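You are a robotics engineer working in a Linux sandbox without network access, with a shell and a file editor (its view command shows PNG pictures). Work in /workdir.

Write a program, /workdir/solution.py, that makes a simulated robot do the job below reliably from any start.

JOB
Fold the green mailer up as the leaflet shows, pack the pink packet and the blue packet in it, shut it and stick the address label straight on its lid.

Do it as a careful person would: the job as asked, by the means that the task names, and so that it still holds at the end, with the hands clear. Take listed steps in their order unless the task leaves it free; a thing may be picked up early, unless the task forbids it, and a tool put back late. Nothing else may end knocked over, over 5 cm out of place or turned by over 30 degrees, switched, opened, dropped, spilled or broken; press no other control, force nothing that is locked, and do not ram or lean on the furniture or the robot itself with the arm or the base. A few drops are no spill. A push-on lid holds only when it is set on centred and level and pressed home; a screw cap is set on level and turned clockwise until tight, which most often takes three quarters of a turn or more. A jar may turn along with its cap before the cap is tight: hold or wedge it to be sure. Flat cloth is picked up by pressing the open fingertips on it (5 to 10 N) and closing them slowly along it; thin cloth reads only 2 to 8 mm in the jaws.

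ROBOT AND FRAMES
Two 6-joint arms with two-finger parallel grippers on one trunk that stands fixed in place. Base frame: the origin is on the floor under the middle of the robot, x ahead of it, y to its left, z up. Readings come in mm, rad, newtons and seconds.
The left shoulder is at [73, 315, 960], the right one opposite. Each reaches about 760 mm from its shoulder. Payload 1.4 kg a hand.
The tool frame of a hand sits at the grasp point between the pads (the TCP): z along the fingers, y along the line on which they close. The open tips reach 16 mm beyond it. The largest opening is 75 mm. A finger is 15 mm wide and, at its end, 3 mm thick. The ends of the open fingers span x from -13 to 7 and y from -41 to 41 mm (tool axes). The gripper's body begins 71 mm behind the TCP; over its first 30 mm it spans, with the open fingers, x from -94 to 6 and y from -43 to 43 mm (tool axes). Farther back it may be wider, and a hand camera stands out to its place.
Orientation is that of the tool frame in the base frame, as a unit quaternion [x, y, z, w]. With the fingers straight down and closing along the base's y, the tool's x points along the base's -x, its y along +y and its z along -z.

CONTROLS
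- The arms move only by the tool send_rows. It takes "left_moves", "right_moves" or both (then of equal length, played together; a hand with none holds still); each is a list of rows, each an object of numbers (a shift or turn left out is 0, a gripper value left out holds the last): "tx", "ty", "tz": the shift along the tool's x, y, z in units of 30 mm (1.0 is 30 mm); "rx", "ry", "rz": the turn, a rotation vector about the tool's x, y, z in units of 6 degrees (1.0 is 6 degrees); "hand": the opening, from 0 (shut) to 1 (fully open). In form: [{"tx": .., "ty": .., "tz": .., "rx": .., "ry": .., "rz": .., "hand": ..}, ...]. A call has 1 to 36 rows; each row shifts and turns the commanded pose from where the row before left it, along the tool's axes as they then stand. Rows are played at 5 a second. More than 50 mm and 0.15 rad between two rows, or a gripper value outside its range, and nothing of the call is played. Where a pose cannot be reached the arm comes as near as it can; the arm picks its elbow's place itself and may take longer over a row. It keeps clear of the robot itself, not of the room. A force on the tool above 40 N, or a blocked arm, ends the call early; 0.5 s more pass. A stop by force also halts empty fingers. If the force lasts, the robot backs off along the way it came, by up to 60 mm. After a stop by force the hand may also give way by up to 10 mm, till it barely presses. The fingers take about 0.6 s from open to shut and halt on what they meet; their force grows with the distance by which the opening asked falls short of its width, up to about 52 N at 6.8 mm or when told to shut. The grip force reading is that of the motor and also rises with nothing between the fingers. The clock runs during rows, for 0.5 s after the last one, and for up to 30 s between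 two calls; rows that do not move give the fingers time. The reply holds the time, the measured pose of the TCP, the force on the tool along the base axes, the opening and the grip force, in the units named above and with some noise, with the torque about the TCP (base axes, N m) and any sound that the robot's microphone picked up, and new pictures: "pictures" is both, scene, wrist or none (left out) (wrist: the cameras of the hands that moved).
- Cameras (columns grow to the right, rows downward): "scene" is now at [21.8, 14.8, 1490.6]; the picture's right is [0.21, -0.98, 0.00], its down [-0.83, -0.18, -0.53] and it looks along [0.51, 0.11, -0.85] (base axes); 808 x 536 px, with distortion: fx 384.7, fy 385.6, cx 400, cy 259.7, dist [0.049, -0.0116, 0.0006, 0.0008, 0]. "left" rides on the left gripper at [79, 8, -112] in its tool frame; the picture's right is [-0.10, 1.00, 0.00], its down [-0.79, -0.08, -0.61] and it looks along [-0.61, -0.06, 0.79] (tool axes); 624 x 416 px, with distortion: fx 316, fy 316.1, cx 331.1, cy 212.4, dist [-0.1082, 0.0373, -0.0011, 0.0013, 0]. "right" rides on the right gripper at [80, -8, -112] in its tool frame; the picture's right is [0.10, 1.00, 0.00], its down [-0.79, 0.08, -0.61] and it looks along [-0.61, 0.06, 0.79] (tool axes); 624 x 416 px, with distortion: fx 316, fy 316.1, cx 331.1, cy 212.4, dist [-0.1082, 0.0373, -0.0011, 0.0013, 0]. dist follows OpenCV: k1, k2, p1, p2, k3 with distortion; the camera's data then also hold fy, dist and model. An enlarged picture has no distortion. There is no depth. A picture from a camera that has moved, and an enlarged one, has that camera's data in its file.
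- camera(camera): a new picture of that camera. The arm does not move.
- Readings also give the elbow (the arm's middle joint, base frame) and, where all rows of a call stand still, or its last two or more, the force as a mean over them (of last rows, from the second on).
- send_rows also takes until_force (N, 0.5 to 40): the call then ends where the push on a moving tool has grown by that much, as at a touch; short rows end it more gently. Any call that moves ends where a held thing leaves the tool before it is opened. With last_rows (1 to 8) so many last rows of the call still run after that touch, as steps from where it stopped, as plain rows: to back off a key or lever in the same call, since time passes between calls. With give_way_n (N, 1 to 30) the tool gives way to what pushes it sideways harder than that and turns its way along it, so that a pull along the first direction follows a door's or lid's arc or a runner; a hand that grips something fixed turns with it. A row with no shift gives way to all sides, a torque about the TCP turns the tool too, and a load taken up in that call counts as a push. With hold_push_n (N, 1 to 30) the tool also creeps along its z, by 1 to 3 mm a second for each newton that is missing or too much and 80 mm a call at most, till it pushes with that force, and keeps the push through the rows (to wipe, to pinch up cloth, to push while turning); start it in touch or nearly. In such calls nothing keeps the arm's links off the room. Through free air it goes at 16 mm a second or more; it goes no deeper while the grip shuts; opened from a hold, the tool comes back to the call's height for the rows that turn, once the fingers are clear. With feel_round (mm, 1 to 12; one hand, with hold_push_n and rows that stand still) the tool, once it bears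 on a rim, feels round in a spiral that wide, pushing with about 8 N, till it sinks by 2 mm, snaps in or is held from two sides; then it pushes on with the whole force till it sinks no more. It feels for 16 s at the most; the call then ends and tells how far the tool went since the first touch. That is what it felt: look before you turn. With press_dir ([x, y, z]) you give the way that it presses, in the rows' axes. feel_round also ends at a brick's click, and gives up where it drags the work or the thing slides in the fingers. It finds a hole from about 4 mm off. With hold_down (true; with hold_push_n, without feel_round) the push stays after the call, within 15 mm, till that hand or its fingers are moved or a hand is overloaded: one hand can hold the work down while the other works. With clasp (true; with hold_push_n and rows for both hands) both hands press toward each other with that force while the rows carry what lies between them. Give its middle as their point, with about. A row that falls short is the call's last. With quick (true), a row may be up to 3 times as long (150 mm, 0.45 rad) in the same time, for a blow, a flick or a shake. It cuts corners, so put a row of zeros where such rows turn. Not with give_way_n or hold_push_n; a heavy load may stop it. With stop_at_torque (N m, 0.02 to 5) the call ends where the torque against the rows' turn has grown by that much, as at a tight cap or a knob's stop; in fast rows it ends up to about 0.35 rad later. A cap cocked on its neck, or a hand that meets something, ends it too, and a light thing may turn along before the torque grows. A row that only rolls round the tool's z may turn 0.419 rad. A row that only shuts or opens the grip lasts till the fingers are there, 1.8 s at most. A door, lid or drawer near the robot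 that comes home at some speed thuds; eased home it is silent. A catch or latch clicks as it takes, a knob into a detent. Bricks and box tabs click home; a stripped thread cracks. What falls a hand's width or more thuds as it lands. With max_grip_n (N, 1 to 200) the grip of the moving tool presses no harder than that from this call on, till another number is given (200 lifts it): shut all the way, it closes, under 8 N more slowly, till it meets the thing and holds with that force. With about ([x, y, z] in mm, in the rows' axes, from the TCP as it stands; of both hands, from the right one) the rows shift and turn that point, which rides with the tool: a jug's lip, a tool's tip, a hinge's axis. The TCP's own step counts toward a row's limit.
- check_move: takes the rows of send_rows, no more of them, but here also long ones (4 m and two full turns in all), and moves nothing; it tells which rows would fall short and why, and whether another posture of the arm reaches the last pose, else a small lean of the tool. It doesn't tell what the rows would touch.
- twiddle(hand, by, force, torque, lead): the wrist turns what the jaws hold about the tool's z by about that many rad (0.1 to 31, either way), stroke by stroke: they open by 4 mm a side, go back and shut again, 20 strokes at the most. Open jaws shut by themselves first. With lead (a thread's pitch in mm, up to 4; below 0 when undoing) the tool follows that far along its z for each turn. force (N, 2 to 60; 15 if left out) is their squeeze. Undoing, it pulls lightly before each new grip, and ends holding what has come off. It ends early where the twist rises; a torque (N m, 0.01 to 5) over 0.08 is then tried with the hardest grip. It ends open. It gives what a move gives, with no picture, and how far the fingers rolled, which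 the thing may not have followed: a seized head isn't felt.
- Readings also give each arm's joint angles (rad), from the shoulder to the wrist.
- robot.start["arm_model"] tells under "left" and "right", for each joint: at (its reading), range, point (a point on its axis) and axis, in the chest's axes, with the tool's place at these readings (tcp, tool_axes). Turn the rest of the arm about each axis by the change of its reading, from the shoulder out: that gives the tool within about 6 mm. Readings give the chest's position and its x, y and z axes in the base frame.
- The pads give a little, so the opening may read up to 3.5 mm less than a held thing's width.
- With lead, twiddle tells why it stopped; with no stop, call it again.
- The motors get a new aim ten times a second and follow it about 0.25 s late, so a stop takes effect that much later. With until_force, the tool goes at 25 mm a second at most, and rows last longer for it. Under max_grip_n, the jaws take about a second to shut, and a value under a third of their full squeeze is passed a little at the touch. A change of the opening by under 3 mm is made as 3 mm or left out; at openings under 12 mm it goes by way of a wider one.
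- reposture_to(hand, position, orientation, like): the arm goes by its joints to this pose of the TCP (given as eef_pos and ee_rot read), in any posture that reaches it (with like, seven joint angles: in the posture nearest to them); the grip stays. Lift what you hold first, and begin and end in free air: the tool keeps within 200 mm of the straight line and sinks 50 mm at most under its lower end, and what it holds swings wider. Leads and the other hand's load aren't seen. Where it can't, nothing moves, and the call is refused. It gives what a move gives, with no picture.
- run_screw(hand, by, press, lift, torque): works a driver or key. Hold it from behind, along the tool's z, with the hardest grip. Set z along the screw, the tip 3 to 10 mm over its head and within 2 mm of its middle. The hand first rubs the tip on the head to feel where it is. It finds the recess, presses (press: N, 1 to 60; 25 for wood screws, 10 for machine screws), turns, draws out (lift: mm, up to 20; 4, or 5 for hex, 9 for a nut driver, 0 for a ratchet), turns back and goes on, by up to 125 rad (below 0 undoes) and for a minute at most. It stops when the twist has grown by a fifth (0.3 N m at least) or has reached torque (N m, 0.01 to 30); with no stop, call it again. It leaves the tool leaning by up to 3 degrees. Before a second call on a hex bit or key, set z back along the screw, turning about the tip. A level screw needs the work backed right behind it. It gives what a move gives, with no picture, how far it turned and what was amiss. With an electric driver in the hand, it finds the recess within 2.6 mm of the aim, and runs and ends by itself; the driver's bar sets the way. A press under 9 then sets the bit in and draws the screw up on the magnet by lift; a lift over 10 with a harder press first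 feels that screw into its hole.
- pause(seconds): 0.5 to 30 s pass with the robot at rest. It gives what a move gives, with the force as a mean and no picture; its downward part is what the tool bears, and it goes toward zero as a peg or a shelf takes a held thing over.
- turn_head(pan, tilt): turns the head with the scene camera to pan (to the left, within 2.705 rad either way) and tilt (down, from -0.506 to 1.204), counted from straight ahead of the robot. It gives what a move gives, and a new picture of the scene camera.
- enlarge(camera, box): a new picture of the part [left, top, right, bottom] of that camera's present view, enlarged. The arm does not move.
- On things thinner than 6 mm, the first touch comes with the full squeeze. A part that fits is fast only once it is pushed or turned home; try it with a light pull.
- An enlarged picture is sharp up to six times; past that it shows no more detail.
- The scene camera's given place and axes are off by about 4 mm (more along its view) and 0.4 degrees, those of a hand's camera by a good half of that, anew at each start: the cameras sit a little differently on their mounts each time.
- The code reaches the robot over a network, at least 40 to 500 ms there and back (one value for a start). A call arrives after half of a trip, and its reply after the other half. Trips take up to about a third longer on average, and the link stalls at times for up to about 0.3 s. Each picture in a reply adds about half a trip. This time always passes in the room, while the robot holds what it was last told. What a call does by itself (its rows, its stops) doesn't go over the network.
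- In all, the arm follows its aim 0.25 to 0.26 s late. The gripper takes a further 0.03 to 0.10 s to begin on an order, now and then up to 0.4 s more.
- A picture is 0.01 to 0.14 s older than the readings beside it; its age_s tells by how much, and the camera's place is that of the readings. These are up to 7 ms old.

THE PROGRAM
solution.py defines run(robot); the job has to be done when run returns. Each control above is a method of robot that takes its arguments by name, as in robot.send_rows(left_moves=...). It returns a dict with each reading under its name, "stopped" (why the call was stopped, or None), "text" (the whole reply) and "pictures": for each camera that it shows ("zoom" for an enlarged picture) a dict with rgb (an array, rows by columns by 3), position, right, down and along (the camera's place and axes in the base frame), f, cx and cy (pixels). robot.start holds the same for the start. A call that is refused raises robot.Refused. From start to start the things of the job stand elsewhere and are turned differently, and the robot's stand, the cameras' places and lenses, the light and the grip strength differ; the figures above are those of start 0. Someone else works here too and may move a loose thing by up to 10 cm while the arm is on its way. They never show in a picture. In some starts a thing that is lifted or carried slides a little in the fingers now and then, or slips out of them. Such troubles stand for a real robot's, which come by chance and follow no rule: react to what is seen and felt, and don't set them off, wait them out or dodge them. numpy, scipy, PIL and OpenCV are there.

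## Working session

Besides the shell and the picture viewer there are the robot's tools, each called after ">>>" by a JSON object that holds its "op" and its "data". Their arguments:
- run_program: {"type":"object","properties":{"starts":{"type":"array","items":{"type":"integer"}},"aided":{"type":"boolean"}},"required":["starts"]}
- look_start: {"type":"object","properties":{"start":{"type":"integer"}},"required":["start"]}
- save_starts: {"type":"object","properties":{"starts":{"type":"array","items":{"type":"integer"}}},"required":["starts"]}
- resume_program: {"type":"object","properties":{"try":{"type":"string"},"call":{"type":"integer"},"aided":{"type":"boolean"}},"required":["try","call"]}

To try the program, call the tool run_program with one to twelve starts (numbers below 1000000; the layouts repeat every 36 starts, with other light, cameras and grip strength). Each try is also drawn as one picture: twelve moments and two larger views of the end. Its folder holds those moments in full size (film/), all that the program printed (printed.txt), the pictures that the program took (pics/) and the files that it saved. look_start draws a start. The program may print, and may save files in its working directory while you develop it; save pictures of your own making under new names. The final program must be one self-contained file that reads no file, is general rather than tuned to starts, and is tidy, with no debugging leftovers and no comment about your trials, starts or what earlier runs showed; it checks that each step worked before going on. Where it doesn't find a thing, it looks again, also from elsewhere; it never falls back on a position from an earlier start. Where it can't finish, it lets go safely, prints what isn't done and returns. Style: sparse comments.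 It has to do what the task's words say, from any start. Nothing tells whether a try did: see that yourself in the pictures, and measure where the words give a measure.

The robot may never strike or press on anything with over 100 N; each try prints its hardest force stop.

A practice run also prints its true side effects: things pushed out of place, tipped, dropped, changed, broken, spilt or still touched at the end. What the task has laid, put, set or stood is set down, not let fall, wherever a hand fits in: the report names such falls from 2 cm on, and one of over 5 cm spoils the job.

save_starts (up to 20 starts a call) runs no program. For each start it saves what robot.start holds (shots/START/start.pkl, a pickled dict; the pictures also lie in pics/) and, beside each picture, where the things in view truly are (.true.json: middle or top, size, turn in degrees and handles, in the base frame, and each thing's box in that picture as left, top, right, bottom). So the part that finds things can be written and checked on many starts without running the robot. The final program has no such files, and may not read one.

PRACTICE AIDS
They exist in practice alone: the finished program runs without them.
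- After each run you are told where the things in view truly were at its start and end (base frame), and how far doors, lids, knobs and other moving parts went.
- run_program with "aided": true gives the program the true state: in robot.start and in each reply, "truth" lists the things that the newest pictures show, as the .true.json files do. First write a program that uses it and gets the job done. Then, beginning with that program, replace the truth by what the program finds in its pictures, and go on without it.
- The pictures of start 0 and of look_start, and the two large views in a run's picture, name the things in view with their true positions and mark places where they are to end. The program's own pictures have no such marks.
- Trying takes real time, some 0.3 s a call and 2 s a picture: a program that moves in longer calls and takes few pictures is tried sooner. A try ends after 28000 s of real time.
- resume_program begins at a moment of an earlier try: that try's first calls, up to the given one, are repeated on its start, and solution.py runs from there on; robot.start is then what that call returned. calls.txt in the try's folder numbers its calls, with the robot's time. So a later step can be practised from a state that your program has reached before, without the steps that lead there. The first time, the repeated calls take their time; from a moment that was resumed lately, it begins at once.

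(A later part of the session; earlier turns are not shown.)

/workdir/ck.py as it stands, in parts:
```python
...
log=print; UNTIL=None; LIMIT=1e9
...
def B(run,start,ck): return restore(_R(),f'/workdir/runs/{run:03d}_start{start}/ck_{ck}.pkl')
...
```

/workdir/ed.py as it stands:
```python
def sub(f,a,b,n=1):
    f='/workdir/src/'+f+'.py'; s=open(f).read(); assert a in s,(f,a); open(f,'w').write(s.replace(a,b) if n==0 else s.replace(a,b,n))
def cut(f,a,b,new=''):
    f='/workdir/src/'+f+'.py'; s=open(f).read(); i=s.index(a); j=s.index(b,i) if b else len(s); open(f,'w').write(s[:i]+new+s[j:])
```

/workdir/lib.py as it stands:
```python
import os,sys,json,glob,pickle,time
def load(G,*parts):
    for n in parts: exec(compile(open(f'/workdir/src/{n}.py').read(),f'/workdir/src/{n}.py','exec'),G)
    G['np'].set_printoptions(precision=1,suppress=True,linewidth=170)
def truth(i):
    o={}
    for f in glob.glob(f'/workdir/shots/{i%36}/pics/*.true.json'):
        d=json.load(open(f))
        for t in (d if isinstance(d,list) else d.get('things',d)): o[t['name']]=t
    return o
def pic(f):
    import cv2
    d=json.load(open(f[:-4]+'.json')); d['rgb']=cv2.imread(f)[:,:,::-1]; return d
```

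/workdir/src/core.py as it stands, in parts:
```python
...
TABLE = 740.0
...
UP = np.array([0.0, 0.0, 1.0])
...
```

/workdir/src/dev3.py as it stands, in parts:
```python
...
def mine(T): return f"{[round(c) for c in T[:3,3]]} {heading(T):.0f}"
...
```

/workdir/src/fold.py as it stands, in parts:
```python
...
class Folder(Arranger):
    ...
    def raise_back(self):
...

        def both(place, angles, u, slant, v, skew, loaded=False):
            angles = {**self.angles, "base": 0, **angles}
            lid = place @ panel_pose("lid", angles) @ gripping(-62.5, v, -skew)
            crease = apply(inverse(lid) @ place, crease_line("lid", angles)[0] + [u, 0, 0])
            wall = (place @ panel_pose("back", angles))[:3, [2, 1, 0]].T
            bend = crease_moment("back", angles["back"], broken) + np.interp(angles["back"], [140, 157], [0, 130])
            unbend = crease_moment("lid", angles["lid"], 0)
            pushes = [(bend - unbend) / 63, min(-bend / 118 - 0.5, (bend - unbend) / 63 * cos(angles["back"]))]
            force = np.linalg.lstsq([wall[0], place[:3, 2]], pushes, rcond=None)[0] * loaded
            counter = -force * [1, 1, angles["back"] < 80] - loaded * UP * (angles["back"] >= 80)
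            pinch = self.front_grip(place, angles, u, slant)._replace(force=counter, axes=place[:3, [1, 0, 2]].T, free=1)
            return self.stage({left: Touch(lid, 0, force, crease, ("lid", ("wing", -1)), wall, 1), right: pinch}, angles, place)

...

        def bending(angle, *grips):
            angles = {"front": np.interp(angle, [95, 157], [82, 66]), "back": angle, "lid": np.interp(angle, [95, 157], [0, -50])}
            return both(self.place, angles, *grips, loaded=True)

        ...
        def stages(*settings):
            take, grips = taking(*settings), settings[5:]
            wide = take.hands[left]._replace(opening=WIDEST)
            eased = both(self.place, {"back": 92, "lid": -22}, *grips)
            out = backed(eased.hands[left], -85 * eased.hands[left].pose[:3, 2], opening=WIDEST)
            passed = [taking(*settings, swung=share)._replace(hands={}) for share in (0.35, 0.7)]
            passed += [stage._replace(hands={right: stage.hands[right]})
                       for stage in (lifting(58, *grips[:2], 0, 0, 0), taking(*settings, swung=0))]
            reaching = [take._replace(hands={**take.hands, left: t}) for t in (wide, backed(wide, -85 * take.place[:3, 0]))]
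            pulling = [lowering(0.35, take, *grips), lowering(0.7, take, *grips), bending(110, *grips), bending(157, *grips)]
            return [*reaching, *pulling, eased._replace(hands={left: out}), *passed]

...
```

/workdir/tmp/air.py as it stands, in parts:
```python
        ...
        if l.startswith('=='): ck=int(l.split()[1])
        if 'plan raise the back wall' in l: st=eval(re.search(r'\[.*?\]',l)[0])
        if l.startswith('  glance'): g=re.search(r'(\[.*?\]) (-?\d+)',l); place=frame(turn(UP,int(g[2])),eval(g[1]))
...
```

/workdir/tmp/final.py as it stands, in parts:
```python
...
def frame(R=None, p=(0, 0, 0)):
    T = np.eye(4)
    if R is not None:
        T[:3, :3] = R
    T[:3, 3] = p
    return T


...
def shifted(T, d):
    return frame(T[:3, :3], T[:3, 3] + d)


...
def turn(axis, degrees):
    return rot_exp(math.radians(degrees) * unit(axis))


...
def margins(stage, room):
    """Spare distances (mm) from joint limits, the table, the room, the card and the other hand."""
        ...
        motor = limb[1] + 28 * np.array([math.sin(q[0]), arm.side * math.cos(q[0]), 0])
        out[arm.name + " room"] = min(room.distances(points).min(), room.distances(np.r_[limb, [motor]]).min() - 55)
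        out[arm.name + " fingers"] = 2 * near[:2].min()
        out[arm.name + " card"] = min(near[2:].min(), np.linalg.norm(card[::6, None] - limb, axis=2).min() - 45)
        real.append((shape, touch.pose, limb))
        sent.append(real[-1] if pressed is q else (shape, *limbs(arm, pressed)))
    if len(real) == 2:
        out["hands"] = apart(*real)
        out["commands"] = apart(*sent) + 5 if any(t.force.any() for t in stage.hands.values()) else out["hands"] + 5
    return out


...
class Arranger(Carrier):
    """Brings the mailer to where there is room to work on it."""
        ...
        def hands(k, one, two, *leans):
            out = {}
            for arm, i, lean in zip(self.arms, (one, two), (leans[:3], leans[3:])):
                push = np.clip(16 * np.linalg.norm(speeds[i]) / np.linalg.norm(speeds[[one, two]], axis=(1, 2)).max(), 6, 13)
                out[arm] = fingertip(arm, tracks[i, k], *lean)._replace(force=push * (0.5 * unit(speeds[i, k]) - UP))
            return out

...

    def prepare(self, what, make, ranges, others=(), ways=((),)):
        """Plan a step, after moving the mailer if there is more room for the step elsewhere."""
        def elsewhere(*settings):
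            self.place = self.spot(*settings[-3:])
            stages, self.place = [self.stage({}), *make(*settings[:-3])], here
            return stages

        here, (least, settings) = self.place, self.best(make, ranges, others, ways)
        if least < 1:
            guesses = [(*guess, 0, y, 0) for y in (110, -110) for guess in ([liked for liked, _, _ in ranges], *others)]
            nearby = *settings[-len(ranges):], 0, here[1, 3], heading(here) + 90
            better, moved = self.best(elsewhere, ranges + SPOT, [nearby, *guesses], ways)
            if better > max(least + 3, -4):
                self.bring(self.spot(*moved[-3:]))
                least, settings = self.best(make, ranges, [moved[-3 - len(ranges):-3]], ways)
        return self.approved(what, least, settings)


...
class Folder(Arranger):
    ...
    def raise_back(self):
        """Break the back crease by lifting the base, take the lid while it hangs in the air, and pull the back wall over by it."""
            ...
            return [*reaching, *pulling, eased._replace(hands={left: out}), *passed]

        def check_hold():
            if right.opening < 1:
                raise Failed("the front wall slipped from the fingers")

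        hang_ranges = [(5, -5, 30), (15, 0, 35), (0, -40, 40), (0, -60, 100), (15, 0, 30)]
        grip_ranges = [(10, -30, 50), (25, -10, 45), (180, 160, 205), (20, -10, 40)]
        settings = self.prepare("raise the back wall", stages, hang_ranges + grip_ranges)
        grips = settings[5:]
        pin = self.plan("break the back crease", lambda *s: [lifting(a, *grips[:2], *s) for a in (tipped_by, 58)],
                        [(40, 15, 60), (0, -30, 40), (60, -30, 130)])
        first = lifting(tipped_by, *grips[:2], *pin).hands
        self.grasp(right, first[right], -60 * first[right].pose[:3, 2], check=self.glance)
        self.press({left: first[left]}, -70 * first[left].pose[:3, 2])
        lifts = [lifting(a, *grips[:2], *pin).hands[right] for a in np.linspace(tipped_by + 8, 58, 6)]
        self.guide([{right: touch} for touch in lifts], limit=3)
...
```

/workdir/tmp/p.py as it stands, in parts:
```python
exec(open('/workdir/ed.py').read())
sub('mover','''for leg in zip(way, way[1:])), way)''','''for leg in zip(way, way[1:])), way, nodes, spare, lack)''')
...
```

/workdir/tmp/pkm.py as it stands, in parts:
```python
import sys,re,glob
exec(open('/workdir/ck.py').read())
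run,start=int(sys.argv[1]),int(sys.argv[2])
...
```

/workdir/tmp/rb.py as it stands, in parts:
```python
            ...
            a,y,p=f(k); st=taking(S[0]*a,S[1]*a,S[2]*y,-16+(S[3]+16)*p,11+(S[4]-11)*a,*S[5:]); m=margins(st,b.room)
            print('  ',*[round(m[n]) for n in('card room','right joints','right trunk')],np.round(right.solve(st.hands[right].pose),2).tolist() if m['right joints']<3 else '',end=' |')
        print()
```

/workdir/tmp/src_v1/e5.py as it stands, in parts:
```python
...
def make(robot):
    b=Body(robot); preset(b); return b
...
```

```bash
cd /workdir && cat > tmp/rb3.py <<'E'
exec(open('/workdir/ck.py').read())
import re
class Stop(BaseException): pass
def prep(self,what,make,ranges,others=(),ways=((),)):
    st=make(*S)[5]; m=margins(st,self.room); t=st.hands[self.left]
    t2=t._replace(force=t.force+4*t.axes[0],pose=shifted(t.pose,8*t.axes[1])); m2=margins(st._replace(hands={**st.hands,self.left:t2}),self.room)
    print(tag,mine(self.place),*[f'{k}: {m[k]:.0f}/{m2[k]:.0f}' for k in('left trunk','left joints','commands','hands','right trunk')]); raise Stop
Arranger.prepare=prep
for run,s,note in((107,3015,'oor'),(107,4005,'oor'),(100,116,'oor'),(95,57,'blk'),(100,112,'blk'),(103,382,'blk'),(104,1029,'blk'),(104,411,'blk'),(103,396,'-21'),(107,4020,''),(100,141,''),(96,73,''),(96,81,''),(100,155,''),(103,388,''),(96,104,''),(96,98,''),(107,1003,''),(107,435,'')):
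    T=open(f'runs/{run:03d}_start{s}/log.txt').read(); k=re.findall(r'== (\d+) raise the back',T)[-1]
    S=eval(re.findall(r'plan raise the back wall (\[.*?\])',T)[-1]); b=B(run,s,k); tag=f'{run}.{s} {note}'
    seg=T[T.index(f'== {k} raise the back'):]; seg=seg[:seg.index('plan raise the back')]
    m=re.findall(r'look s\d+ \d+ \d+ \[(-?\d+), (-?\d+), \d+\] (-?\d+)',seg)
    if m: x,y,a=map(int,m[-1]); b.place=frame(turn(UP,a),[x,y,TABLE])
    try: b.raise_back()
    except Stop: pass
E
python3 tmp/rb3.py
```

```text
107.3015 oor [349, -26, 740] -82 left trunk: 12/-32 left joints: 15/12 commands: 42/51 hands: 21/15 right trunk: 18/18
107.4005 oor [331, -42, 740] -90 left trunk: 8/-32 left joints: 16/13 commands: 47/59 hands: 19/16 right trunk: 19/19
100.116 oor [367, -74, 740] -78 left trunk: 10/-32 left joints: 15/15 commands: 55/68 hands: 15/17 right trunk: 27/27
95.57 blk [365, -148, 740] -84 left trunk: 13/-9 left joints: 30/30 commands: 59/70 hands: 18/12 right trunk: 29/29
100.112 blk [365, -126, 740] -86 left trunk: 24/2 left joints: 32/32 commands: 54/64 hands: 20/17 right trunk: 27/27
103.382 blk [372, -186, 740] -93 left trunk: 53/20 left joints: 42/41 commands: 59/74 hands: 22/22 right trunk: 26/26
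104.1029 blk [366, -145, 740] -84 left trunk: 13/-10 left joints: 29/29 commands: 54/67 hands: 14/8 right trunk: 26/26
104.411 blk [418, -133, 740] -66 left trunk: 8/-17 left joints: 38/38 commands: 80/119 hands: 13/11 right trunk: 75/75
103.396 -21 [401, 5, 740] -87 left trunk: 49/24 left joints: 21/19 commands: 39/46 hands: 23/23 right trunk: 56/56
107.4020  [358, -119, 740] -89 left trunk: 13/-2 left joints: 26/26 commands: 56/65 hands: 23/19 right trunk: 24/24
100.141  [365, 44, 740] -81 left trunk: 25/-17 left joints: 13/10 commands: 43/44 hands: 22/22 right trunk: 31/31
96.73  [361, -68, 740] -86 left trunk: 17/-13 left joints: 27/24 commands: 51/53 hands: 19/19 right trunk: 26/26
96.81  [364, -49, 740] -92 left trunk: 34/12 left joints: 22/20 commands: 43/44 hands: 21/21 right trunk: 25/25
100.155  [363, -152, 740] -85 left trunk: 9/-14 left joints: 27/27 commands: 64/85 hands: 17/14 right trunk: 28/28
103.388  [365, -37, 740] -80 left trunk: 11/-29 left joints: 22/19 commands: 47/54 hands: 13/15 right trunk: 28/28
96.104  [365, -120, 740] -86 left trunk: 13/-5 left joints: 23/23 commands: 50/62 hands: 17/18 right trunk: 27/27
96.98  [418, -3, 740] -86 left trunk: 75/51 left joints: 23/24 commands: 42/41 hands: 22/21 right trunk: 77/77
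107.1003  [385, 1, 740] -86 left trunk: 39/13 left joints: 19/17 commands: 40/41 hands: 20/21 right trunk: 48/48
107.435  [382, -87, 740] -88 left trunk: 34/2 left joints: 34/31 commands: 47/59 hands: 17/18 right trunk: 42/42
```

```bash
cd /workdir && python3 - <<'E'
exec(open('/workdir/ed.py').read())
sub('fold','v, skew, loaded=False)','v, skew, load=0.0)')
sub('fold','rcond=None)[0] * loaded','rcond=None)[0] * load')
sub('fold','- loaded * UP','- load * UP')
sub('fold','def bending(angle, *grips):','def bending(angle, *grips, load=1.0):')
sub('fold','return both(self.place, angles, *grips, loaded=True)','return both(self.place, angles, *grips, load=load)')
sub('fold','angles, *grips, loaded=True)','angles, *grips, load=1.0)')
sub('fold','bending(110, *grips), bending(157, *grips)]','bending(110, *grips), bending(157, *grips, load=1.25)]')
E
grep -n "loaded" src/fold.py; for c in 107:3015 107:4005 100:116 95:57 100:112 104:411 100:141 96:73 103:388 104:1029; do r=${c%:*}; s=${c#*:}; k=$(grep -o "== [0-9]* raise the back" runs/$(printf %03d $r)_start$s/log.txt | tail -1 | cut -d' ' -f2); echo $c:$k; done | xargs -P2 -I{} sh -c 'echo {} $(python3 dry.py {} 2>&1 | grep -E "elsewhere|plan raise|plan break|NEAR|FAIL|Until|^== raise" | cut -c1-150)'
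```

```text
107:3015:5 == raise the back wall [349, -26, 740] -82 0 s cpu 0 elsewhere raise the back wall -9.0 8.0 [ 7. -90. 5.] plan raise the back wall [-3, 26, 4, 24, 26, -11, 33, 186, 16] {} plan break the back crease [40, 10, 112] {} NEAR right {'hands': (-5, 2)} 2 raise_back:170 guide:126 glide:113 NEAR right {'hands': (-4, 5)} 6 raise_back:173 glide:113
100:116:5 == raise the back wall [402, -106, 740] -57 0 s cpu 0 elsewhere raise the back wall -16.0 9.0 [ 14. -147. 6.] plan raise the back wall [-5, 27, -1, 37, 30, 4, 24, 190, 14] {} plan break the back crease [40, 14, 58] {}
107:4005:5 == raise the back wall [331, -42, 740] -90 0 s cpu 0 elsewhere raise the back wall -6.0 7.0 [ -0. -50. 1.] plan raise the back wall [-5, 33, 7, 99, 27, 1, 30, 183, 17] {} plan break the back crease [40, 9, 101] {} NEAR right {'hands': (-1, 2)} 2 raise_back:170 guide:126 glide:113 NEAR right {'hands': (-1, 1)} 2 raise_back:170 guide:126 glide:113 NEAR right {'hands': (0, 4)} 6 raise_back:173 glide:113 NEAR left {'fixed': (-2, 10)} 20 raise_back:201 glide:113
95:57:5 == raise the back wall [363, -108, 740] -63 0 s cpu 0 elsewhere raise the back wall -25.0 9.0 [ 15. -134. 7.] plan raise the back wall [-5, 26, -1, 47, 30, 0, 26, 190, 14] {} plan break the back crease [41, 16, 61] {}
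100:112:6 == raise the back wall [377, 26, 740] -57 0 s cpu 0 elsewhere raise the back wall -45.0 8.0 [ -0. -125. 4.] plan raise the back wall [-4, 25, 1, 19, 24, 0, 27, 188, 15] {} plan break the back crease [40, 15, 61] {}
104:411:5 == raise the back wall [418, -133, 740] -66 0 s cpu 0 plan raise the back wall [-5, 23, -10, 93, 29, 14, 10, 188, 14] {'left trunk': (3, 5)} plan break the back crease [39, 15, 60] {}
96:73:4 == raise the back wall [361, -68, 740] -86 0 s cpu 0 plan raise the back wall [-4, 30, 5, 71, 27, -15, 35, 181, 18] {} plan break the back crease [40, 13, 113] {} NEAR right {'hands': (-2, 2)} 2 raise_back:170 guide:126 glide:113 NEAR right {'hands': (-2, 4)} 6 raise_back:173 glide:113
100:141:5 == raise the back wall [396, 63, 740] -89 0 s cpu 0 elsewhere raise the back wall -54.0 8.0 [19. 48. 10.] plan raise the back wall [-5, 28, 19, 98, 29, -10, 36, 184, 17] {} plan break the back crease [40, 13, 109] {}
103:388:4 == raise the back wall [400, -9, 740] -92 0 s cpu 0 elsewhere raise the back wall -8.0 8.0 [ 4. -149. 4.] plan raise the back wall [-5, 26, -1, 44, 28, 6, 24, 189, 14] {} plan break the back crease [43, 4, 96] {} NEAR right {'hands': (-1, 1)} 2 raise_back:170 guide:126 glide:113 NEAR right {'hands': (-2, 2)} 2 raise_back:170 guide:126 glide:113 NEAR right {'hands': (0, 2)} 6 raise_back:173 glide:113
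104:1029:4 == raise the back wall [363, -95, 740] -67 0 s cpu 0 elsewhere raise the back wall -23.0 9.0 [ 7. -146. 5.] plan raise the back wall [-5, 26, -1, 44, 30, -1, 26, 190, 14] {} plan break the back crease [42, 15, 62] {}
```

```bash
cd /workdir && python3 - <<'E'
exec(open('/workdir/ed.py').read())
sub('fold','v, skew, load=0.0)','v, skew, loaded=False)')
sub('fold','rcond=None)[0] * load','rcond=None)[0] * loaded')
sub('fold','- load * UP','- loaded * UP')
sub('fold','def bending(angle, *grips, load=1.0):','def bending(angle, *grips):')
sub('fold','return both(self.place, angles, *grips, load=load)','return both(self.place, angles, *grips, loaded=True)')
sub('fold','angles, *grips, load=1.0)','angles, *grips, loaded=True)')
sub('fold','bending(157, *grips, load=1.25)]','bending(157, *grips)]')
sub('fold','stages, hang_ranges + grip_ranges)','stages, hang_ranges + grip_ranges, nearest=355)')
sub('arrange','def prepare(self, what, make, ranges, others=(), ways=((),)):','def prepare(self, what, make, ranges, others=(), ways=((),), nearest=0):')
sub('arrange','''if there is more room for the step elsewhere."""''','''if there is more room elsewhere or it lies nearer to the robot than `nearest`."""''')
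sub('arrange','''        if least < 1:
''','''        spare = min(least, max(0, here[0, 3] - nearest))
        if spare < 1:
''')
sub('arrange','better > max(least + 3, -4)','better > max(spare + 3, -4)')
E
for c in 107:3015:5 107:4005:5 96:73:4 103:388:4; do echo $c; done | xargs -P2 -I{} sh -c 'echo {} $(python3 dry.py {} 2>&1 | grep -E "elsewhere|plan raise|plan break|NEAR|FAIL|Until|^== raise" | cut -c1-150)'; python3 final.py; diff tmp/final_v2.py solution.py
```

```text
107:3015:5 == raise the back wall [349, -26, 740] -82 0 s cpu 0 elsewhere raise the back wall 4.0 10.0 [ -1. -72. 10.] plan raise the back wall [-4, 28, -1, 44, 24, -3, 28, 185, 17] {} plan break the back crease [41, 16, 68] {}
96:73:4 == raise the back wall [361, -68, 740] -86 0 s cpu 0 plan raise the back wall [-5, 30, 6, 56, 26, 9, 25, 185, 17] {} plan break the back crease [43, 18, 60] {}
107:4005:5 == raise the back wall [331, -42, 740] -90 0 s cpu 0 elsewhere raise the back wall 2.0 7.0 [ -0. -45. 1.] plan raise the back wall [-5, 34, 8, 100, 28, 3, 29, 183, 17] {} plan break the back crease [39, 10, 105] {} NEAR right {'hands': (-1, 2)} 2 raise_back:170 guide:126 glide:113 NEAR right {'hands': (-2, 1)} 2 raise_back:170 guide:126 glide:113 NEAR right {'hands': (-1, 3)} 6 raise_back:173 glide:113
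103:388:4 == raise the back wall [400, -9, 740] -92 0 s cpu 0 elsewhere raise the back wall -8.0 8.0 [ 1. -39. 10.] plan raise the back wall [-3, 27, 3, 64, 23, -2, 27, 185, 17] {} plan break the back crease [41, 16, 59] {}
unused ['_', 'run']
idle slack 207 ['self']
idle resync 261 ['self']
idle rows 271 ['self']
idle parted 287 ['self']
idle sweep 328 ['self']
2368 lines 121962 chars; over 120: 122 over 140: 0 max 140
1297a1298,1307
>     doubted = np.eye(4)
> 
>     def confirm(self, colour, view):
>         """Check from the hand that the packet still lies where it was found, unless the head has found it there twice."""
>         pose = self.loose[colour]
>         near, far = (match(view, packet_clues(colour), pose, range(-30, 31, 3), reach, 2)[1] for reach in (10, 40))
>         if near < max(0.25, 0.85 * far) and gap(pose, self.doubted)[0] > 5:
>             self.doubted = pose
>             raise Failed(f"the {colour} packet was moved")
> 
1347,1350c1357
<         view = self.hand_view(arm)
<         seen, score = match(view, packet_clues(colour), start, range(-30, 31, 3), 40, 2)
<         if score < 0.25 or gap(seen, start)[0] > 14:
<             raise Failed(f"the {colour} packet was moved")
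---
>         self.confirm(colour, self.hand_view(arm))
1580,1581c1587,1588
<     def prepare(self, what, make, ranges, others=(), ways=((),)):
<         """Plan a step, after moving the mailer if there is more room for the step elsewhere."""
---
>     def prepare(self, what, make, ranges, others=(), ways=((),), nearest=0):
>         """Plan a step, after moving the mailer if there is more room elsewhere or it lies nearer to the robot than `nearest`."""
1588c1595,1596
<         if least < 1:
---
>         spare = min(least, max(0, here[0, 3] - nearest))
>         if spare < 1:
1592c1600
<             if better > max(least + 3, -4):
---
>             if better > max(spare + 3, -4):
1748a1757,1760
>         def check_hold():
>             if right.opening < 1:
>                 raise Failed("the front wall slipped from the fingers")
> 
1751c1763
<         settings = self.prepare("raise the back wall", stages, hang_ranges + grip_ranges)
---
>         settings = self.prepare("raise the back wall", stages, hang_ranges + grip_ranges, nearest=355)
1758,1759c1770,1775
<         self.guide([{right: lifting(a, *grips[:2], *pin).hands[right]} for a in np.linspace(tipped_by + 8, 58, 6)], limit=3)
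<         self.glide(*[{right: backed(lifting(a, *grips[:2], *pin).hands[right], NONE)} for a in (48, 39, broken)])
---
>         lifts = [lifting(a, *grips[:2], *pin).hands[right] for a in np.linspace(tipped_by + 8, 58, 6)]
>         self.guide([{right: touch} for touch in lifts], limit=3)
>         slid = lifts[-1].axes[1] @ (apply(lifts[-1].pose, lifts[-1].at) - apply(right.pose, lifts[-1].at)) > 9
>         self.glide(*[{right: backed(lifting(a, *grips[:2], *pin).hands[right], NONE)} for a in (48, 39, 18 if slid else broken)])
>         if slid:
>             raise Failed("the front wall slid in the fingers")
1768,1769c1784
<             if right.opening < 1:
<                 raise Failed("the blank slipped from the fingers")
---
>             check_hold()
1782,1784c1797,1807
<         self.glide(*[lowering(share, take, *grips).hands for share in np.linspace(0.1, 1, 10)])
<         self.angles.update({"base": 0, "back": 92, "lid": -22, ("back ear", 1): -22, ("back ear", -1): -22})
<         self.guide([bending(angle, *grips).hands for angle in (90, 104, 118, 130, 140, 149, 157)], limit=4, give=10, optional=2)
---
>         self.angles.update(base=0, back=45)
>         try:
>             self.glide(*[lowering(share, take, *grips).hands for share in np.linspace(0.1, 1, 10)])
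>             check_hold()
>             self.angles.update({"back": 92, "lid": -22, ("back ear", 1): -22, ("back ear", -1): -22})
>             self.guide([bending(angle, *grips).hands for angle in (90, 104, 118, 130, 140, 149, 157)], limit=4, give=10, optional=2)
>         except Failed:
>             if right.opening < 1:
>                 self.withdraw(right)
>                 self.glide({left: both(target, {}, *grips).hands[left]}, step=8)
>             raise
2324,2325c2347,2348
<             if self.tries[name] > 5:
<                 raise Failed(f"five tries to {name} have failed")
---
>             if self.tries[name] > 7:
>                 raise Failed(f"seven tries to {name} have failed")
```

```bash
cd /workdir && cp solution.py tmp/final_v3.py
```

```text
(no output)
```

>>> {"op": "run_program", "data": {"starts": [454,455,456,457,458,459,460,461,462,463,464,465]}}

```text
start 454: the program ran to its end; ended at 1527 s after 782 calls; force stops 0; side effects: none; picture: runs/108_start454/film.png
truly, at the start (base frame, mm): green mailer middle [258.0, -178.0, 741.0], turned -97.0 degrees; pink packet middle [263.0, 212.0, 749.0], turned -2.0 degrees; green mailer inside top [262.0, -179.0, 743.0], turned -97.0 degrees; blue packet middle [482.0, 59.0, 749.0], turned 129.0 degrees; address label middle [331.0, -516.0, 815.0], turned -100.0 degrees; green mailer left wall top middle [277.0, -24.0, 741.0], turned to 0.0 degrees (shut 90.0, open 0.0); green mailer left inner wall middle [282.0, 10.0, 741.0], turned to 0.0 degrees (shut 90.0, open 0.0); green mailer left outer wall middle [273.0, -59.0, 741.0], turned to -0.0 degrees (shut 90.0, open 0.0); green mailer left front ear middle [183.0, -56.0, 741.0], turned to -0.0 degrees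 (shut 90.0, open 0.0); green mailer left back ear middle [360.0, -79.0, 741.0], turned to 0.0 degrees (shut 90.0, open 0.0); green mailer front wall middle [168.0, -167.0, 741.0], turned to 0.0 degrees (shut 90.0, open 0.0); green mailer back wall middle [348.0, -190.0, 741.0], turned to -0.0 degrees (shut 90.0, open 0.0); green mailer right back ear middle [332.0, -300.0, 741.0], turned to 0.0 degrees (shut 90.0, open 0.0); green mailer left lid wing middle [449.0, -101.0, 741.0], turned to 0.0 degrees (shut 90.0, open 0.0); green mailer right outer wall middle [242.0, -297.0, 741.0], turned to -0.0 degrees (shut 90.0, open 0.0); green mailer right wall top middle [238.0, -332.0, 741.0], turned to 0.0 degrees (shut 90.0, open 0.0)
truly, at the end (base frame, mm): green mailer middle [373.0, -196.0, 741.0], turned -82.0 degrees; blue packet middle [370.0, -170.0, 752.0], turned -172.0 degrees; address label middle [374.0, -210.0, 804.0], turned -82.0 degrees; green mailer right wall top middle [385.0, -281.0, 804.0], turned to 90.8 degrees (shut 90.0, open 0.0); label feeder middle [368.0, -523.0, 777.0], turned -99.0 degrees; green mailer right front ear middle [352.0, -285.0, 772.0], turned to 89.5 degrees (shut 90.0, open 0.0); green mailer right outer wall middle [386.0, -284.0, 773.0], turned to 89.6 degrees (shut 90.0, open 0.0); green mailer right lid wing middle [385.0, -271.0, 779.0], turned to 94.1 degrees (shut 90.0, open 0.0); green mailer right inner wall middle [385.0, -277.0, 773.0], turned to 88.5 degrees (shut 90.0, open 0.0); green mailer lid middle [374.0, -196.0, 802.0], turned to 91.4 degrees (shut 90.0, open 0.0); green mailer front wall middle [314.0, -204.0, 773.0], turned to 89.4 degrees (shut 90.0, open 0.0); green mailer tuck flap middle [317.0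, -204.0, 772.0], turned to 88.1 degrees (shut 90.0, open 0.0); teal swab middle [334.0, -663.0, 755.0], turned -5.0 degrees; green mailer back wall middle [431.0, -188.0, 773.0], turned to 90.9 degrees (shut 90.0, open 0.0); teal swab middle [332.0, -688.0, 755.0], turned -5.0 degrees; green mailer left wall top middle [361.0, -112.0, 804.0], turned to 91.1 degrees (shut 90.0, open 0.0)
truly, parts that move: green mailer left wall top turns from 90 (shut) to 0 (open) degrees: 0 at the start, -0.2 to 98.2 on the way, 91.1 at the end; green mailer left inner wall turns from 90 (shut) to 0 (open) degrees: 0 at the start, 0 to 111.3 on the way, 88.2 at the end; green mailer left outer wall turns from 90 (shut) to 0 (open) degrees: -0 at the start, -0 to 90.4 on the way, 89.6 at the end; green mailer left front ear turns from 90 (shut) to 0 (open) degrees: -0 at the start, -54 to 140.9 on the way, 89.5 at the end; green mailer left back ear turns from 90 (shut) to 0 (open) degrees: 0 at the start, -76 to 142.1 on the way, 89.5 at the end; green mailer front wall turns from 90 (shut) to 0 (open) degrees: 0 at the start, 0 to 153.5 on the way, 89.4 at the end; green mailer back wall turns from 90 (shut) to 0 (open) degrees: -0 at the start, -0 to 161.7 on the way, 90.9 at the end; green mailer right back ear turns from 90 (shut) to 0 (open) degrees: 0 at the start, -43.1 to 141 on the way, 89.5 at the end
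Could not pack the pink packet: there is no room to carry the pink packet.

start 455: the program ran to its end; ended at 1510 s after 769 calls; force stops 0; side effects: none; picture: runs/108_start455/film.png
truly, at the start (base frame, mm): green mailer middle [412.0, -130.0, 741.0], turned -128.0 degrees; pink packet middle [411.0, 222.0, 749.0], turned 30.0 degrees; green mailer inside top [415.0, -132.0, 743.0], turned -128.0 degrees; blue packet middle [531.0, 218.0, 749.0], turned 109.0 degrees; address label middle [544.0, -412.0, 815.0], turned -113.0 degrees; green mailer right outer wall middle [337.0, -224.0, 741.0], turned to -0.0 degrees (shut 90.0, open 0.0); green mailer right back ear middle [413.0, -272.0, 741.0], turned to 0.0 degrees (shut 90.0, open 0.0); green mailer right wall top middle [316.0, -251.0, 741.0], turned to 0.0 degrees (shut 90.0, open 0.0); green mailer right inner wall middle [294.0, -278.0, 741.0], turned to 0.0 degrees (shut 90.0, open 0.0); green mailer back wall middle [483.0, -186.0, 741.0], turned to -0.0 degrees (shut 90.0, open 0.0); green mailer right front ear middle [273.0, -162.0, 741.0], turned to -0.0 degrees (shut 90.0, open 0.0); green mailer right lid wing middle [491.0, -320.0, 741.0], turned to 0.0 degrees (shut 90.0, open 0.0); green mailer front wall middle [341.0, -74.0, 741.0], turned to 0.0 degrees (shut 90.0, open 0.0); green mailer lid middle [553.0, -241.0, 741.0], turned to -0.0 degrees (shut 90.0, open 0.0); green mailer left back ear middle [551.0, -98.0, 741.0], turned to 0.0 degrees (shut 90.0, open 0.0); green mailer left outer wall middle [486.0, -36.0, 741.0], turned to -0.0 degrees (shut 90.0, open 0.0)
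truly, at the end (base frame, mm): green mailer middle [388.0, -101.0, 741.0], turned -81.0 degrees; blue packet middle [389.0, -75.0, 752.0], turned -172.0 degrees; address label middle [391.0, -117.0, 804.0], turned -82.0 degrees; green mailer right wall top middle [402.0, -185.0, 804.0], turned to 90.9 degrees (shut 90.0, open 0.0); green mailer right front ear middle [369.0, -190.0, 772.0], turned to 89.5 degrees (shut 90.0, open 0.0); green mailer right outer wall middle [402.0, -188.0, 773.0], turned to 89.6 degrees (shut 90.0, open 0.0); green mailer right lid wing middle [401.0, -175.0, 779.0], turned to 93.7 degrees (shut 90.0, open 0.0); green mailer right inner wall middle [401.0, -181.0, 773.0], turned to 88.4 degrees (shut 90.0, open 0.0); teal swab middle [456.0, -618.0, 755.0], turned 0.0 degrees; label feeder middle [578.0, -426.0, 777.0], turned -113.0 degrees; teal swab middle [456.0, -643.0, 755.0], turned 0.0 degrees; green mailer lid middle [389.0, -100.0, 802.0], turned to 91.4 degrees (shut 90.0, open 0.0); green mailer front wall middle [330.0, -110.0, 773.0], turned to 89.4 degrees (shut 90.0, open 0.0); green mailer tuck flap middle [333.0, -109.0, 772.0], turned to 88.2 degrees (shut 90.0, open 0.0); oil stained swab middle [457.0, -668.0, 755.0], turned 0.0 degrees; teal swab middle [457.0, -693.0, 755.0], turned 0.0 degrees
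truly, parts that move: green mailer right outer wall turns from 90 (shut) to 0 (open) degrees: -0 at the start, -1 to 90.4 on the way, 89.6 at the end; green mailer right back ear turns from 90 (shut) to 0 (open) degrees: 0 at the start, -50.9 to 145.1 on the way, 89.5 at the end; green mailer right wall top turns from 90 (shut) to 0 (open) degrees: 0 at the start, -0.1 to 98.2 on the way, 90.9 at the end; green mailer right inner wall turns from 90 (shut) to 0 (open) degrees: 0 at the start, 0 to 111.1 on the way, 88.4 at the end; green mailer back wall turns from 90 (shut) to 0 (open) degrees: -0 at the start, -0 to 162.2 on the way, 90.9 at the end; green mailer right front ear turns from 90 (shut) to 0 (open) degrees: -0 at the start, -66.9 to 144 on the way, 89.5 at the end; green mailer right lid wing turns from 90 (shut) to 0 (open) degrees: 0 at the start, 0 to 172 on the way, 93.7 at the end; green mailer front wall turns from 90 (shut) to 0 (open) degrees: 0 at the start, 0 to 157.5 on the way, 89.4 at the end

start 456: the program ran to its end; ended at 1406 s after 764 calls; force stops 0; side effects: none; picture: runs/108_start456/film.png
truly, at the start (base frame, mm): green mailer middle [436.0, -132.0, 741.0], turned -105.0 degrees; pink packet middle [416.0, 154.0, 749.0], turned 43.0 degrees; green mailer inside top [440.0, -133.0, 743.0], turned -105.0 degrees; blue packet middle [543.0, 253.0, 749.0], turned 24.0 degrees; address label middle [624.0, -416.0, 815.0], turned -122.0 degrees; green mailer right front ear middle [321.0, -215.0, 741.0], turned to -0.0 degrees (shut 90.0, open 0.0); green mailer front wall middle [349.0, -108.0, 741.0], turned to 0.0 degrees (shut 90.0, open 0.0); green mailer right outer wall middle [404.0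, -247.0, 741.0], turned to -0.0 degrees (shut 90.0, open 0.0); green mailer right wall top middle [395.0, -281.0, 741.0], turned to 0.0 degrees (shut 90.0, open 0.0); green mailer right inner wall middle [386.0, -314.0, 741.0], turned to 0.0 degrees (shut 90.0, open 0.0); green mailer right back ear middle [493.0, -263.0, 741.0], turned to 0.0 degrees (shut 90.0, open 0.0); green mailer back wall middle [524.0, -156.0, 741.0], turned to -0.0 degrees (shut 90.0, open 0.0); green mailer left front ear middle [380.0, -1.0, 741.0], turned to -0.0 degrees (shut 90.0, open 0.0); green mailer left outer wall middle [468.0, -16.0, 741.0], turned to -0.0 degrees (shut 90.0, open 0.0); green mailer left wall top middle [477.0, 18.0, 741.0], turned to 0.0 degrees (shut 90.0, open 0.0); green mailer left back ear middle [552.0, -48.0, 741.0], turned to 0.0 degrees (shut 90.0, open 0.0)
truly, at the end (base frame, mm): green mailer middle [430.0, -17.0, 741.0], turned -75.0 degrees; blue packet middle [429.0, 11.0, 752.0], turned 13.0 degrees; address label middle [435.0, -35.0, 804.0], turned -75.0 degrees; green mailer left wall top middle [408.0, 65.0, 804.0], turned to 90.8 degrees (shut 90.0, open 0.0); green mailer left outer wall middle [407.0, 68.0, 773.0], turned to 89.6 degrees (shut 90.0, open 0.0); green mailer left front ear middle [376.0, 56.0, 772.0], turned to 89.5 degrees (shut 90.0, open 0.0); green mailer left inner wall middle [409.0, 62.0, 773.0], turned to 88.5 degrees (shut 90.0, open 0.0); green mailer left lid wing middle [412.0, 54.0, 779.0], turned to 98.9 degrees (shut 90.0, open 0.0); teal swab middle [485.0, -673.0, 755.0], turned -5.0 degrees; green mailer lid middle [431.0, -17.0, 802.0], turned to 91.2 degrees (shut 90.0, open 0.0); green mailer right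 wall top middle [453.0, -99.0, 805.0], turned to 90.2 degrees (shut 90.0, open 0.0); green mailer right front ear middle [421.0, -108.0, 772.0], turned to 89.5 degrees (shut 90.0, open 0.0); teal swab middle [483.0, -698.0, 755.0], turned -5.0 degrees
truly, parts that move: green mailer right front ear turns from 90 (shut) to 0 (open) degrees: -0 at the start, -68.1 to 143 on the way, 89.5 at the end; green mailer front wall turns from 90 (shut) to 0 (open) degrees: 0 at the start, 0 to 157.9 on the way, 89.3 at the end; green mailer right outer wall turns from 90 (shut) to 0 (open) degrees: -0 at the start, -0.4 to 90.4 on the way, 89.6 at the end; green mailer right wall top turns from 90 (shut) to 0 (open) degrees: 0 at the start, 0 to 98.8 on the way, 90.2 at the end; green mailer right inner wall turns from 90 (shut) to 0 (open) degrees: 0 at the start, 0 to 110.5 on the way, 89.1 at the end; green mailer right back ear turns from 90 (shut) to 0 (open) degrees: 0 at the start, -49.3 to 141.8 on the way, 89.5 at the end; green mailer back wall turns from 90 (shut) to 0 (open) degrees: -0 at the start, -0 to 161.7 on the way, 91.1 at the end; green mailer left front ear turns from 90 (shut) to 0 (open) degrees: -0 at the start, -68.1 to 139.3 on the way, 89.5 at the end
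Could not pack the pink packet: the pink packet was moved.

start 457: the program ran to its end; ended at 1481 s after 773 calls; force stops 0; side effects: none; picture: runs/108_start457/film.png
truly, at the start (base frame, mm): green mailer middle [390.0, -8.0, 742.0], turned -90.0 degrees; pink packet middle [366.0, 291.0, 749.0], turned -114.0 degrees; green mailer inside top [394.0, -8.0, 743.0], turned -90.0 degrees; blue packet middle [596.0, 221.0, 749.0], turned 99.0 degrees; address label middle [543.0, -362.0, 815.0], turned -86.0 degrees; green mailer left front ear middle [301.0, 103.0, 742.0], turned to 0.0 degrees (shut 90.0, open 0.0); green mailer right front ear middle [301.0, -120.0, 742.0], turned to -0.0 degrees (shut 90.0, open 0.0); green mailer left wall top middle [390.0, 146.0, 742.0], turned to -0.0 degrees (shut 90.0, open 0.0); green mailer front wall middle [300.0, -9.0, 742.0], turned to -0.0 degrees (shut 90.0, open 0.0); green mailer left outer wall middle [390.0, 112.0, 742.0], turned to 0.0 degrees (shut 90.0, open 0.0); green mailer left inner wall middle [390.0, 181.0, 742.0], turned to -0.0 degrees (shut 90.0, open 0.0); green mailer right outer wall middle [390.0, -129.0, 742.0], turned to 0.0 degrees (shut 90.0, open 0.0); green mailer right wall top middle [390.0, -163.0, 742.0], turned to -0.0 degrees (shut 90.0, open 0.0); green mailer right inner wall middle [390.0, -198.0, 742.0], turned to -0.0 degrees (shut 90.0, open 0.0); green mailer left back ear middle [479.0, 103.0, 742.0], turned to -0.0 degrees (shut 90.0, open 0.0); green mailer right back ear middle [479.0, -120.0, 742.0], turned to -0.0 degrees (shut 90.0, open 0.0)
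truly, at the end (base frame, mm): green mailer middle [406.0, -40.0, 741.0], turned -80.0 degrees; blue packet middle [402.0, -16.0, 752.0], turned -170.0 degrees; address label middle [409.0, -56.0, 804.0], turned -80.0 degrees; label feeder middle [580.0, -359.0, 777.0], turned -86.0 degrees; green mailer right wall top middle [421.0, -124.0, 804.0], turned to 90.8 degrees (shut 90.0, open 0.0); teal swab middle [543.0, -539.0, 755.0], turned 1.0 degrees; green mailer right front ear middle [388.0, -129.0, 772.0], turned to 89.5 degrees (shut 90.0, open 0.0); teal swab middle [544.0, -564.0, 755.0], turned 1.0 degrees; green mailer right outer wall middle [421.0, -127.0, 773.0], turned to 89.6 degrees (shut 90.0, open 0.0); oil stained swab middle [544.0, -589.0, 755.0], turned 1.0 degrees; green mailer right inner wall middle [420.0, -120.0, 773.0], turned to 88.6 degrees (shut 90.0, open 0.0); green mailer right lid wing middle [420.0, -114.0, 779.0], turned to 93.7 degrees (shut 90.0, open 0.0); teal swab middle [545.0, -614.0, 755.0], turned 1.0 degrees; swab rest middle [545.0, -614.0, 747.0], turned -89.0 degrees
truly, parts that move: green mailer left front ear turns from 90 (shut) to 0 (open) degrees: 0 at the start, -73.2 to 144.8 on the way, 89.5 at the end; green mailer right front ear turns from 90 (shut) to 0 (open) degrees: -0 at the start, -73.2 to 143.3 on the way, 89.5 at the end; green mailer left wall top turns from 90 (shut) to 0 (open) degrees: -0 at the start, -0.1 to 98.1 on the way, 91 at the end; green mailer front wall turns from 90 (shut) to 0 (open) degrees: -0 at the start, -0 to 159.5 on the way, 89.4 at the end; green mailer left outer wall turns from 90 (shut) to 0 (open) degrees: 0 at the start, -0.1 to 90.4 on the way, 89.6 at the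 end; green mailer left inner wall turns from 90 (shut) to 0 (open) degrees: -0 at the start, -0 to 111.3 on the way, 88.4 at the end; green mailer right outer wall turns from 90 (shut) to 0 (open) degrees: 0 at the start, 0 to 90.4 on the way, 89.6 at the end; green mailer right wall top turns from 90 (shut) to 0 (open) degrees: -0 at the start, -0.1 to 96.9 on the way, 90.8 at the end
Could not fold the left back ear: the card does not follow the hand.
Could not pack the pink packet: the pink packet was moved.

start 458: the program ran to its end; ended at 1435 s after 736 calls; force stops 0; side effects: none; picture: runs/108_start458/film.png
truly, at the start (base frame, mm): green mailer middle [477.0, -65.0, 741.0], turned -118.0 degrees; pink packet middle [556.0, 313.0, 749.0], turned 113.0 degrees; green mailer inside top [481.0, -67.0, 743.0], turned -118.0 degrees; blue packet middle [649.0, 197.0, 749.0], turned -134.0 degrees; address label middle [544.0, -396.0, 815.0], turned -82.0 degrees; green mailer right front ear middle [346.0, -121.0, 741.0], turned to -0.0 degrees (shut 90.0, open 0.0); green mailer right outer wall middle [421.0, -171.0, 741.0], turned to -0.0 degrees (shut 90.0, open 0.0); green mailer right wall top middle [404.0, -202.0, 741.0], turned to 0.0 degrees (shut 90.0, open 0.0); green mailer front wall middle [398.0, -23.0, 741.0], turned to 0.0 degrees (shut 90.0, open 0.0); green mailer right inner wall middle [388.0, -232.0, 741.0], turned to 0.0 degrees (shut 90.0, open 0.0); green mailer left front ear middle [452.0, 75.0, 741.0], turned to -0.0 degrees (shut 90.0, open 0.0); green mailer right back ear middle [503.0, -206.0, 741.0], turned to 0.0 degrees (shut 90.0, open 0.0); green mailer left outer wall middle [534.0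, 40.0, 741.0], turned to -0.0 degrees (shut 90.0, open 0.0); green mailer left wall top middle [551.0, 71.0, 741.0], turned to 0.0 degrees (shut 90.0, open 0.0); green mailer back wall middle [557.0, -108.0, 741.0], turned to -0.0 degrees (shut 90.0, open 0.0); green mailer left inner wall middle [567.0, 101.0, 741.0], turned to 0.0 degrees (shut 90.0, open 0.0)
truly, at the end (base frame, mm): green mailer middle [427.0, -27.0, 741.0], turned -79.0 degrees; blue packet middle [423.0, 3.0, 752.0], turned -169.0 degrees; address label middle [432.0, -43.0, 804.0], turned -79.0 degrees; teal swab middle [514.0, -557.0, 755.0], turned -4.0 degrees; teal swab middle [513.0, -582.0, 755.0], turned -4.0 degrees; label feeder middle [581.0, -391.0, 777.0], turned -82.0 degrees; oil stained swab middle [511.0, -607.0, 755.0], turned -4.0 degrees; teal swab middle [509.0, -632.0, 755.0], turned -4.0 degrees; green mailer right wall top middle [444.0, -110.0, 804.0], turned to 91.2 degrees (shut 90.0, open 0.0); green mailer right front ear middle [411.0, -117.0, 772.0], turned to 89.5 degrees (shut 90.0, open 0.0); swab rest middle [509.0, -632.0, 747.0], turned -94.0 degrees; teal swab middle [507.0, -656.0, 755.0], turned -4.0 degrees; green mailer right outer wall middle [444.0, -114.0, 773.0], turned to 89.6 degrees (shut 90.0, open 0.0); green mailer right inner wall middle [443.0, -107.0, 773.0], turned to 88.1 degrees (shut 90.0, open 0.0); green mailer right lid wing middle [443.0, -101.0, 779.0], turned to 93.7 degrees (shut 90.0, open 0.0)
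truly, parts that move: green mailer right front ear turns from 90 (shut) to 0 (open) degrees: -0 at the start, -71.6 to 141.2 on the way, 89.5 at the end; green mailer right outer wall turns from 90 (shut) to 0 (open) degrees: -0 at the start, -0.3 to 90.4 on the way, 89.6 at the end; green mailer right wall top turns from 90 (shut) to 0 (open) degrees: 0 at the start, 0 to 98.6 on the way, 91.2 at the end; green mailer front wall turns from 90 (shut) to 0 (open) degrees: 0 at the start, 0 to 159 on the way, 89.3 at the end; green mailer right inner wall turns from 90 (shut) to 0 (open) degrees: 0 at the start, 0 to 110.8 on the way, 88.1 at the end; green mailer left front ear turns from 90 (shut) to 0 (open) degrees: -0 at the start, -71.6 to 141.7 on the way, 89.5 at the end; green mailer right back ear turns from 90 (shut) to 0 (open) degrees: 0 at the start, -52.5 to 140.3 on the way, 89.5 at the end; green mailer left outer wall turns from 90 (shut) to 0 (open) degrees: -0 at the start, -0 to 90.4 on the way, 89.6 at the end

start 459: the program ran to its end; ended at 1910 s after 886 calls; force stops 0; side effects: none; picture: runs/108_start459/film.png
truly, at the start (base frame, mm): green mailer middle [535.0, -111.0, 742.0], turned 85.0 degrees; pink packet middle [475.0, 291.0, 749.0], turned 174.0 degrees; green mailer inside top [531.0, -111.0, 743.0], turned 85.0 degrees; blue packet middle [516.0, 187.0, 749.0], turned -34.0 degrees; address label middle [389.0, -369.0, 815.0], turned -124.0 degrees; green mailer left lid wing middle [346.0, -194.0, 742.0], turned to -0.0 degrees (shut 90.0, open 0.0); green mailer left back ear middle [436.0, -213.0, 742.0], turned to -0.0 degrees (shut 90.0, open 0.0); green mailer lid middle [356.0, -94.0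, 742.0], turned to -0.0 degrees (shut 90.0, open 0.0); green mailer tuck flap middle [271.0, -86.0, 741.0], turned to 0.0 degrees (shut 90.0, open 0.0); green mailer back wall middle [445.0, -102.0, 742.0], turned to -0.0 degrees (shut 90.0, open 0.0); label feeder middle [419.0, -390.0, 777.0], turned -124.0 degrees; green mailer left outer wall middle [524.0, -230.0, 742.0], turned to -0.0 degrees (shut 90.0, open 0.0); green mailer left wall top middle [520.0, -265.0, 742.0], turned to -0.0 degrees (shut 90.0, open 0.0); green mailer left inner wall middle [517.0, -299.0, 742.0], turned to -0.0 degrees (shut 90.0, open 0.0); green mailer right lid wing middle [365.0, 6.0, 742.0], turned to -0.0 degrees (shut 90.0, open 0.0); green mailer right back ear middle [456.0, 8.0, 742.0], turned to -0.0 degrees (shut 90.0, open 0.0)
truly, at the end (base frame, mm): green mailer middle [403.0, 91.0, 741.0], turned -84.0 degrees; blue packet middle [406.0, 121.0, 752.0], turned 4.0 degrees; address label middle [406.0, 67.0, 804.0], turned -85.0 degrees; label feeder middle [419.0, -390.0, 777.0], turned -124.0 degrees; teal swab middle [421.0, -560.0, 755.0], turned -5.0 degrees; green mailer left wall top middle [393.0, 175.0, 805.0], turned to 90.4 degrees (shut 90.0, open 0.0); teal swab middle [419.0, -585.0, 755.0], turned -5.0 degrees; oil stained swab middle [417.0, -610.0, 755.0], turned -5.0 degrees; green mailer left front ear middle [360.0, 171.0, 772.0], turned to 89.5 degrees (shut 90.0, open 0.0); green mailer left outer wall middle [393.0, 179.0, 773.0], turned to 89.6 degrees (shut 90.0, open 0.0); green mailer left inner wall middle [393.0, 171.0, 773.0], turned to 89.0 degrees (shut 90.0, open 0.0); green mailer left lid wing middle [395.0, 164.0, 779.0],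 turned to 98.2 degrees (shut 90.0, open 0.0); teal swab middle [415.0, -635.0, 755.0], turned -5.0 degrees; swab rest middle [415.0, -635.0, 747.0], turned -95.0 degrees; teal swab middle [413.0, -660.0, 755.0], turned -5.0 degrees; teal swab middle [411.0, -685.0, 755.0], turned -5.0 degrees
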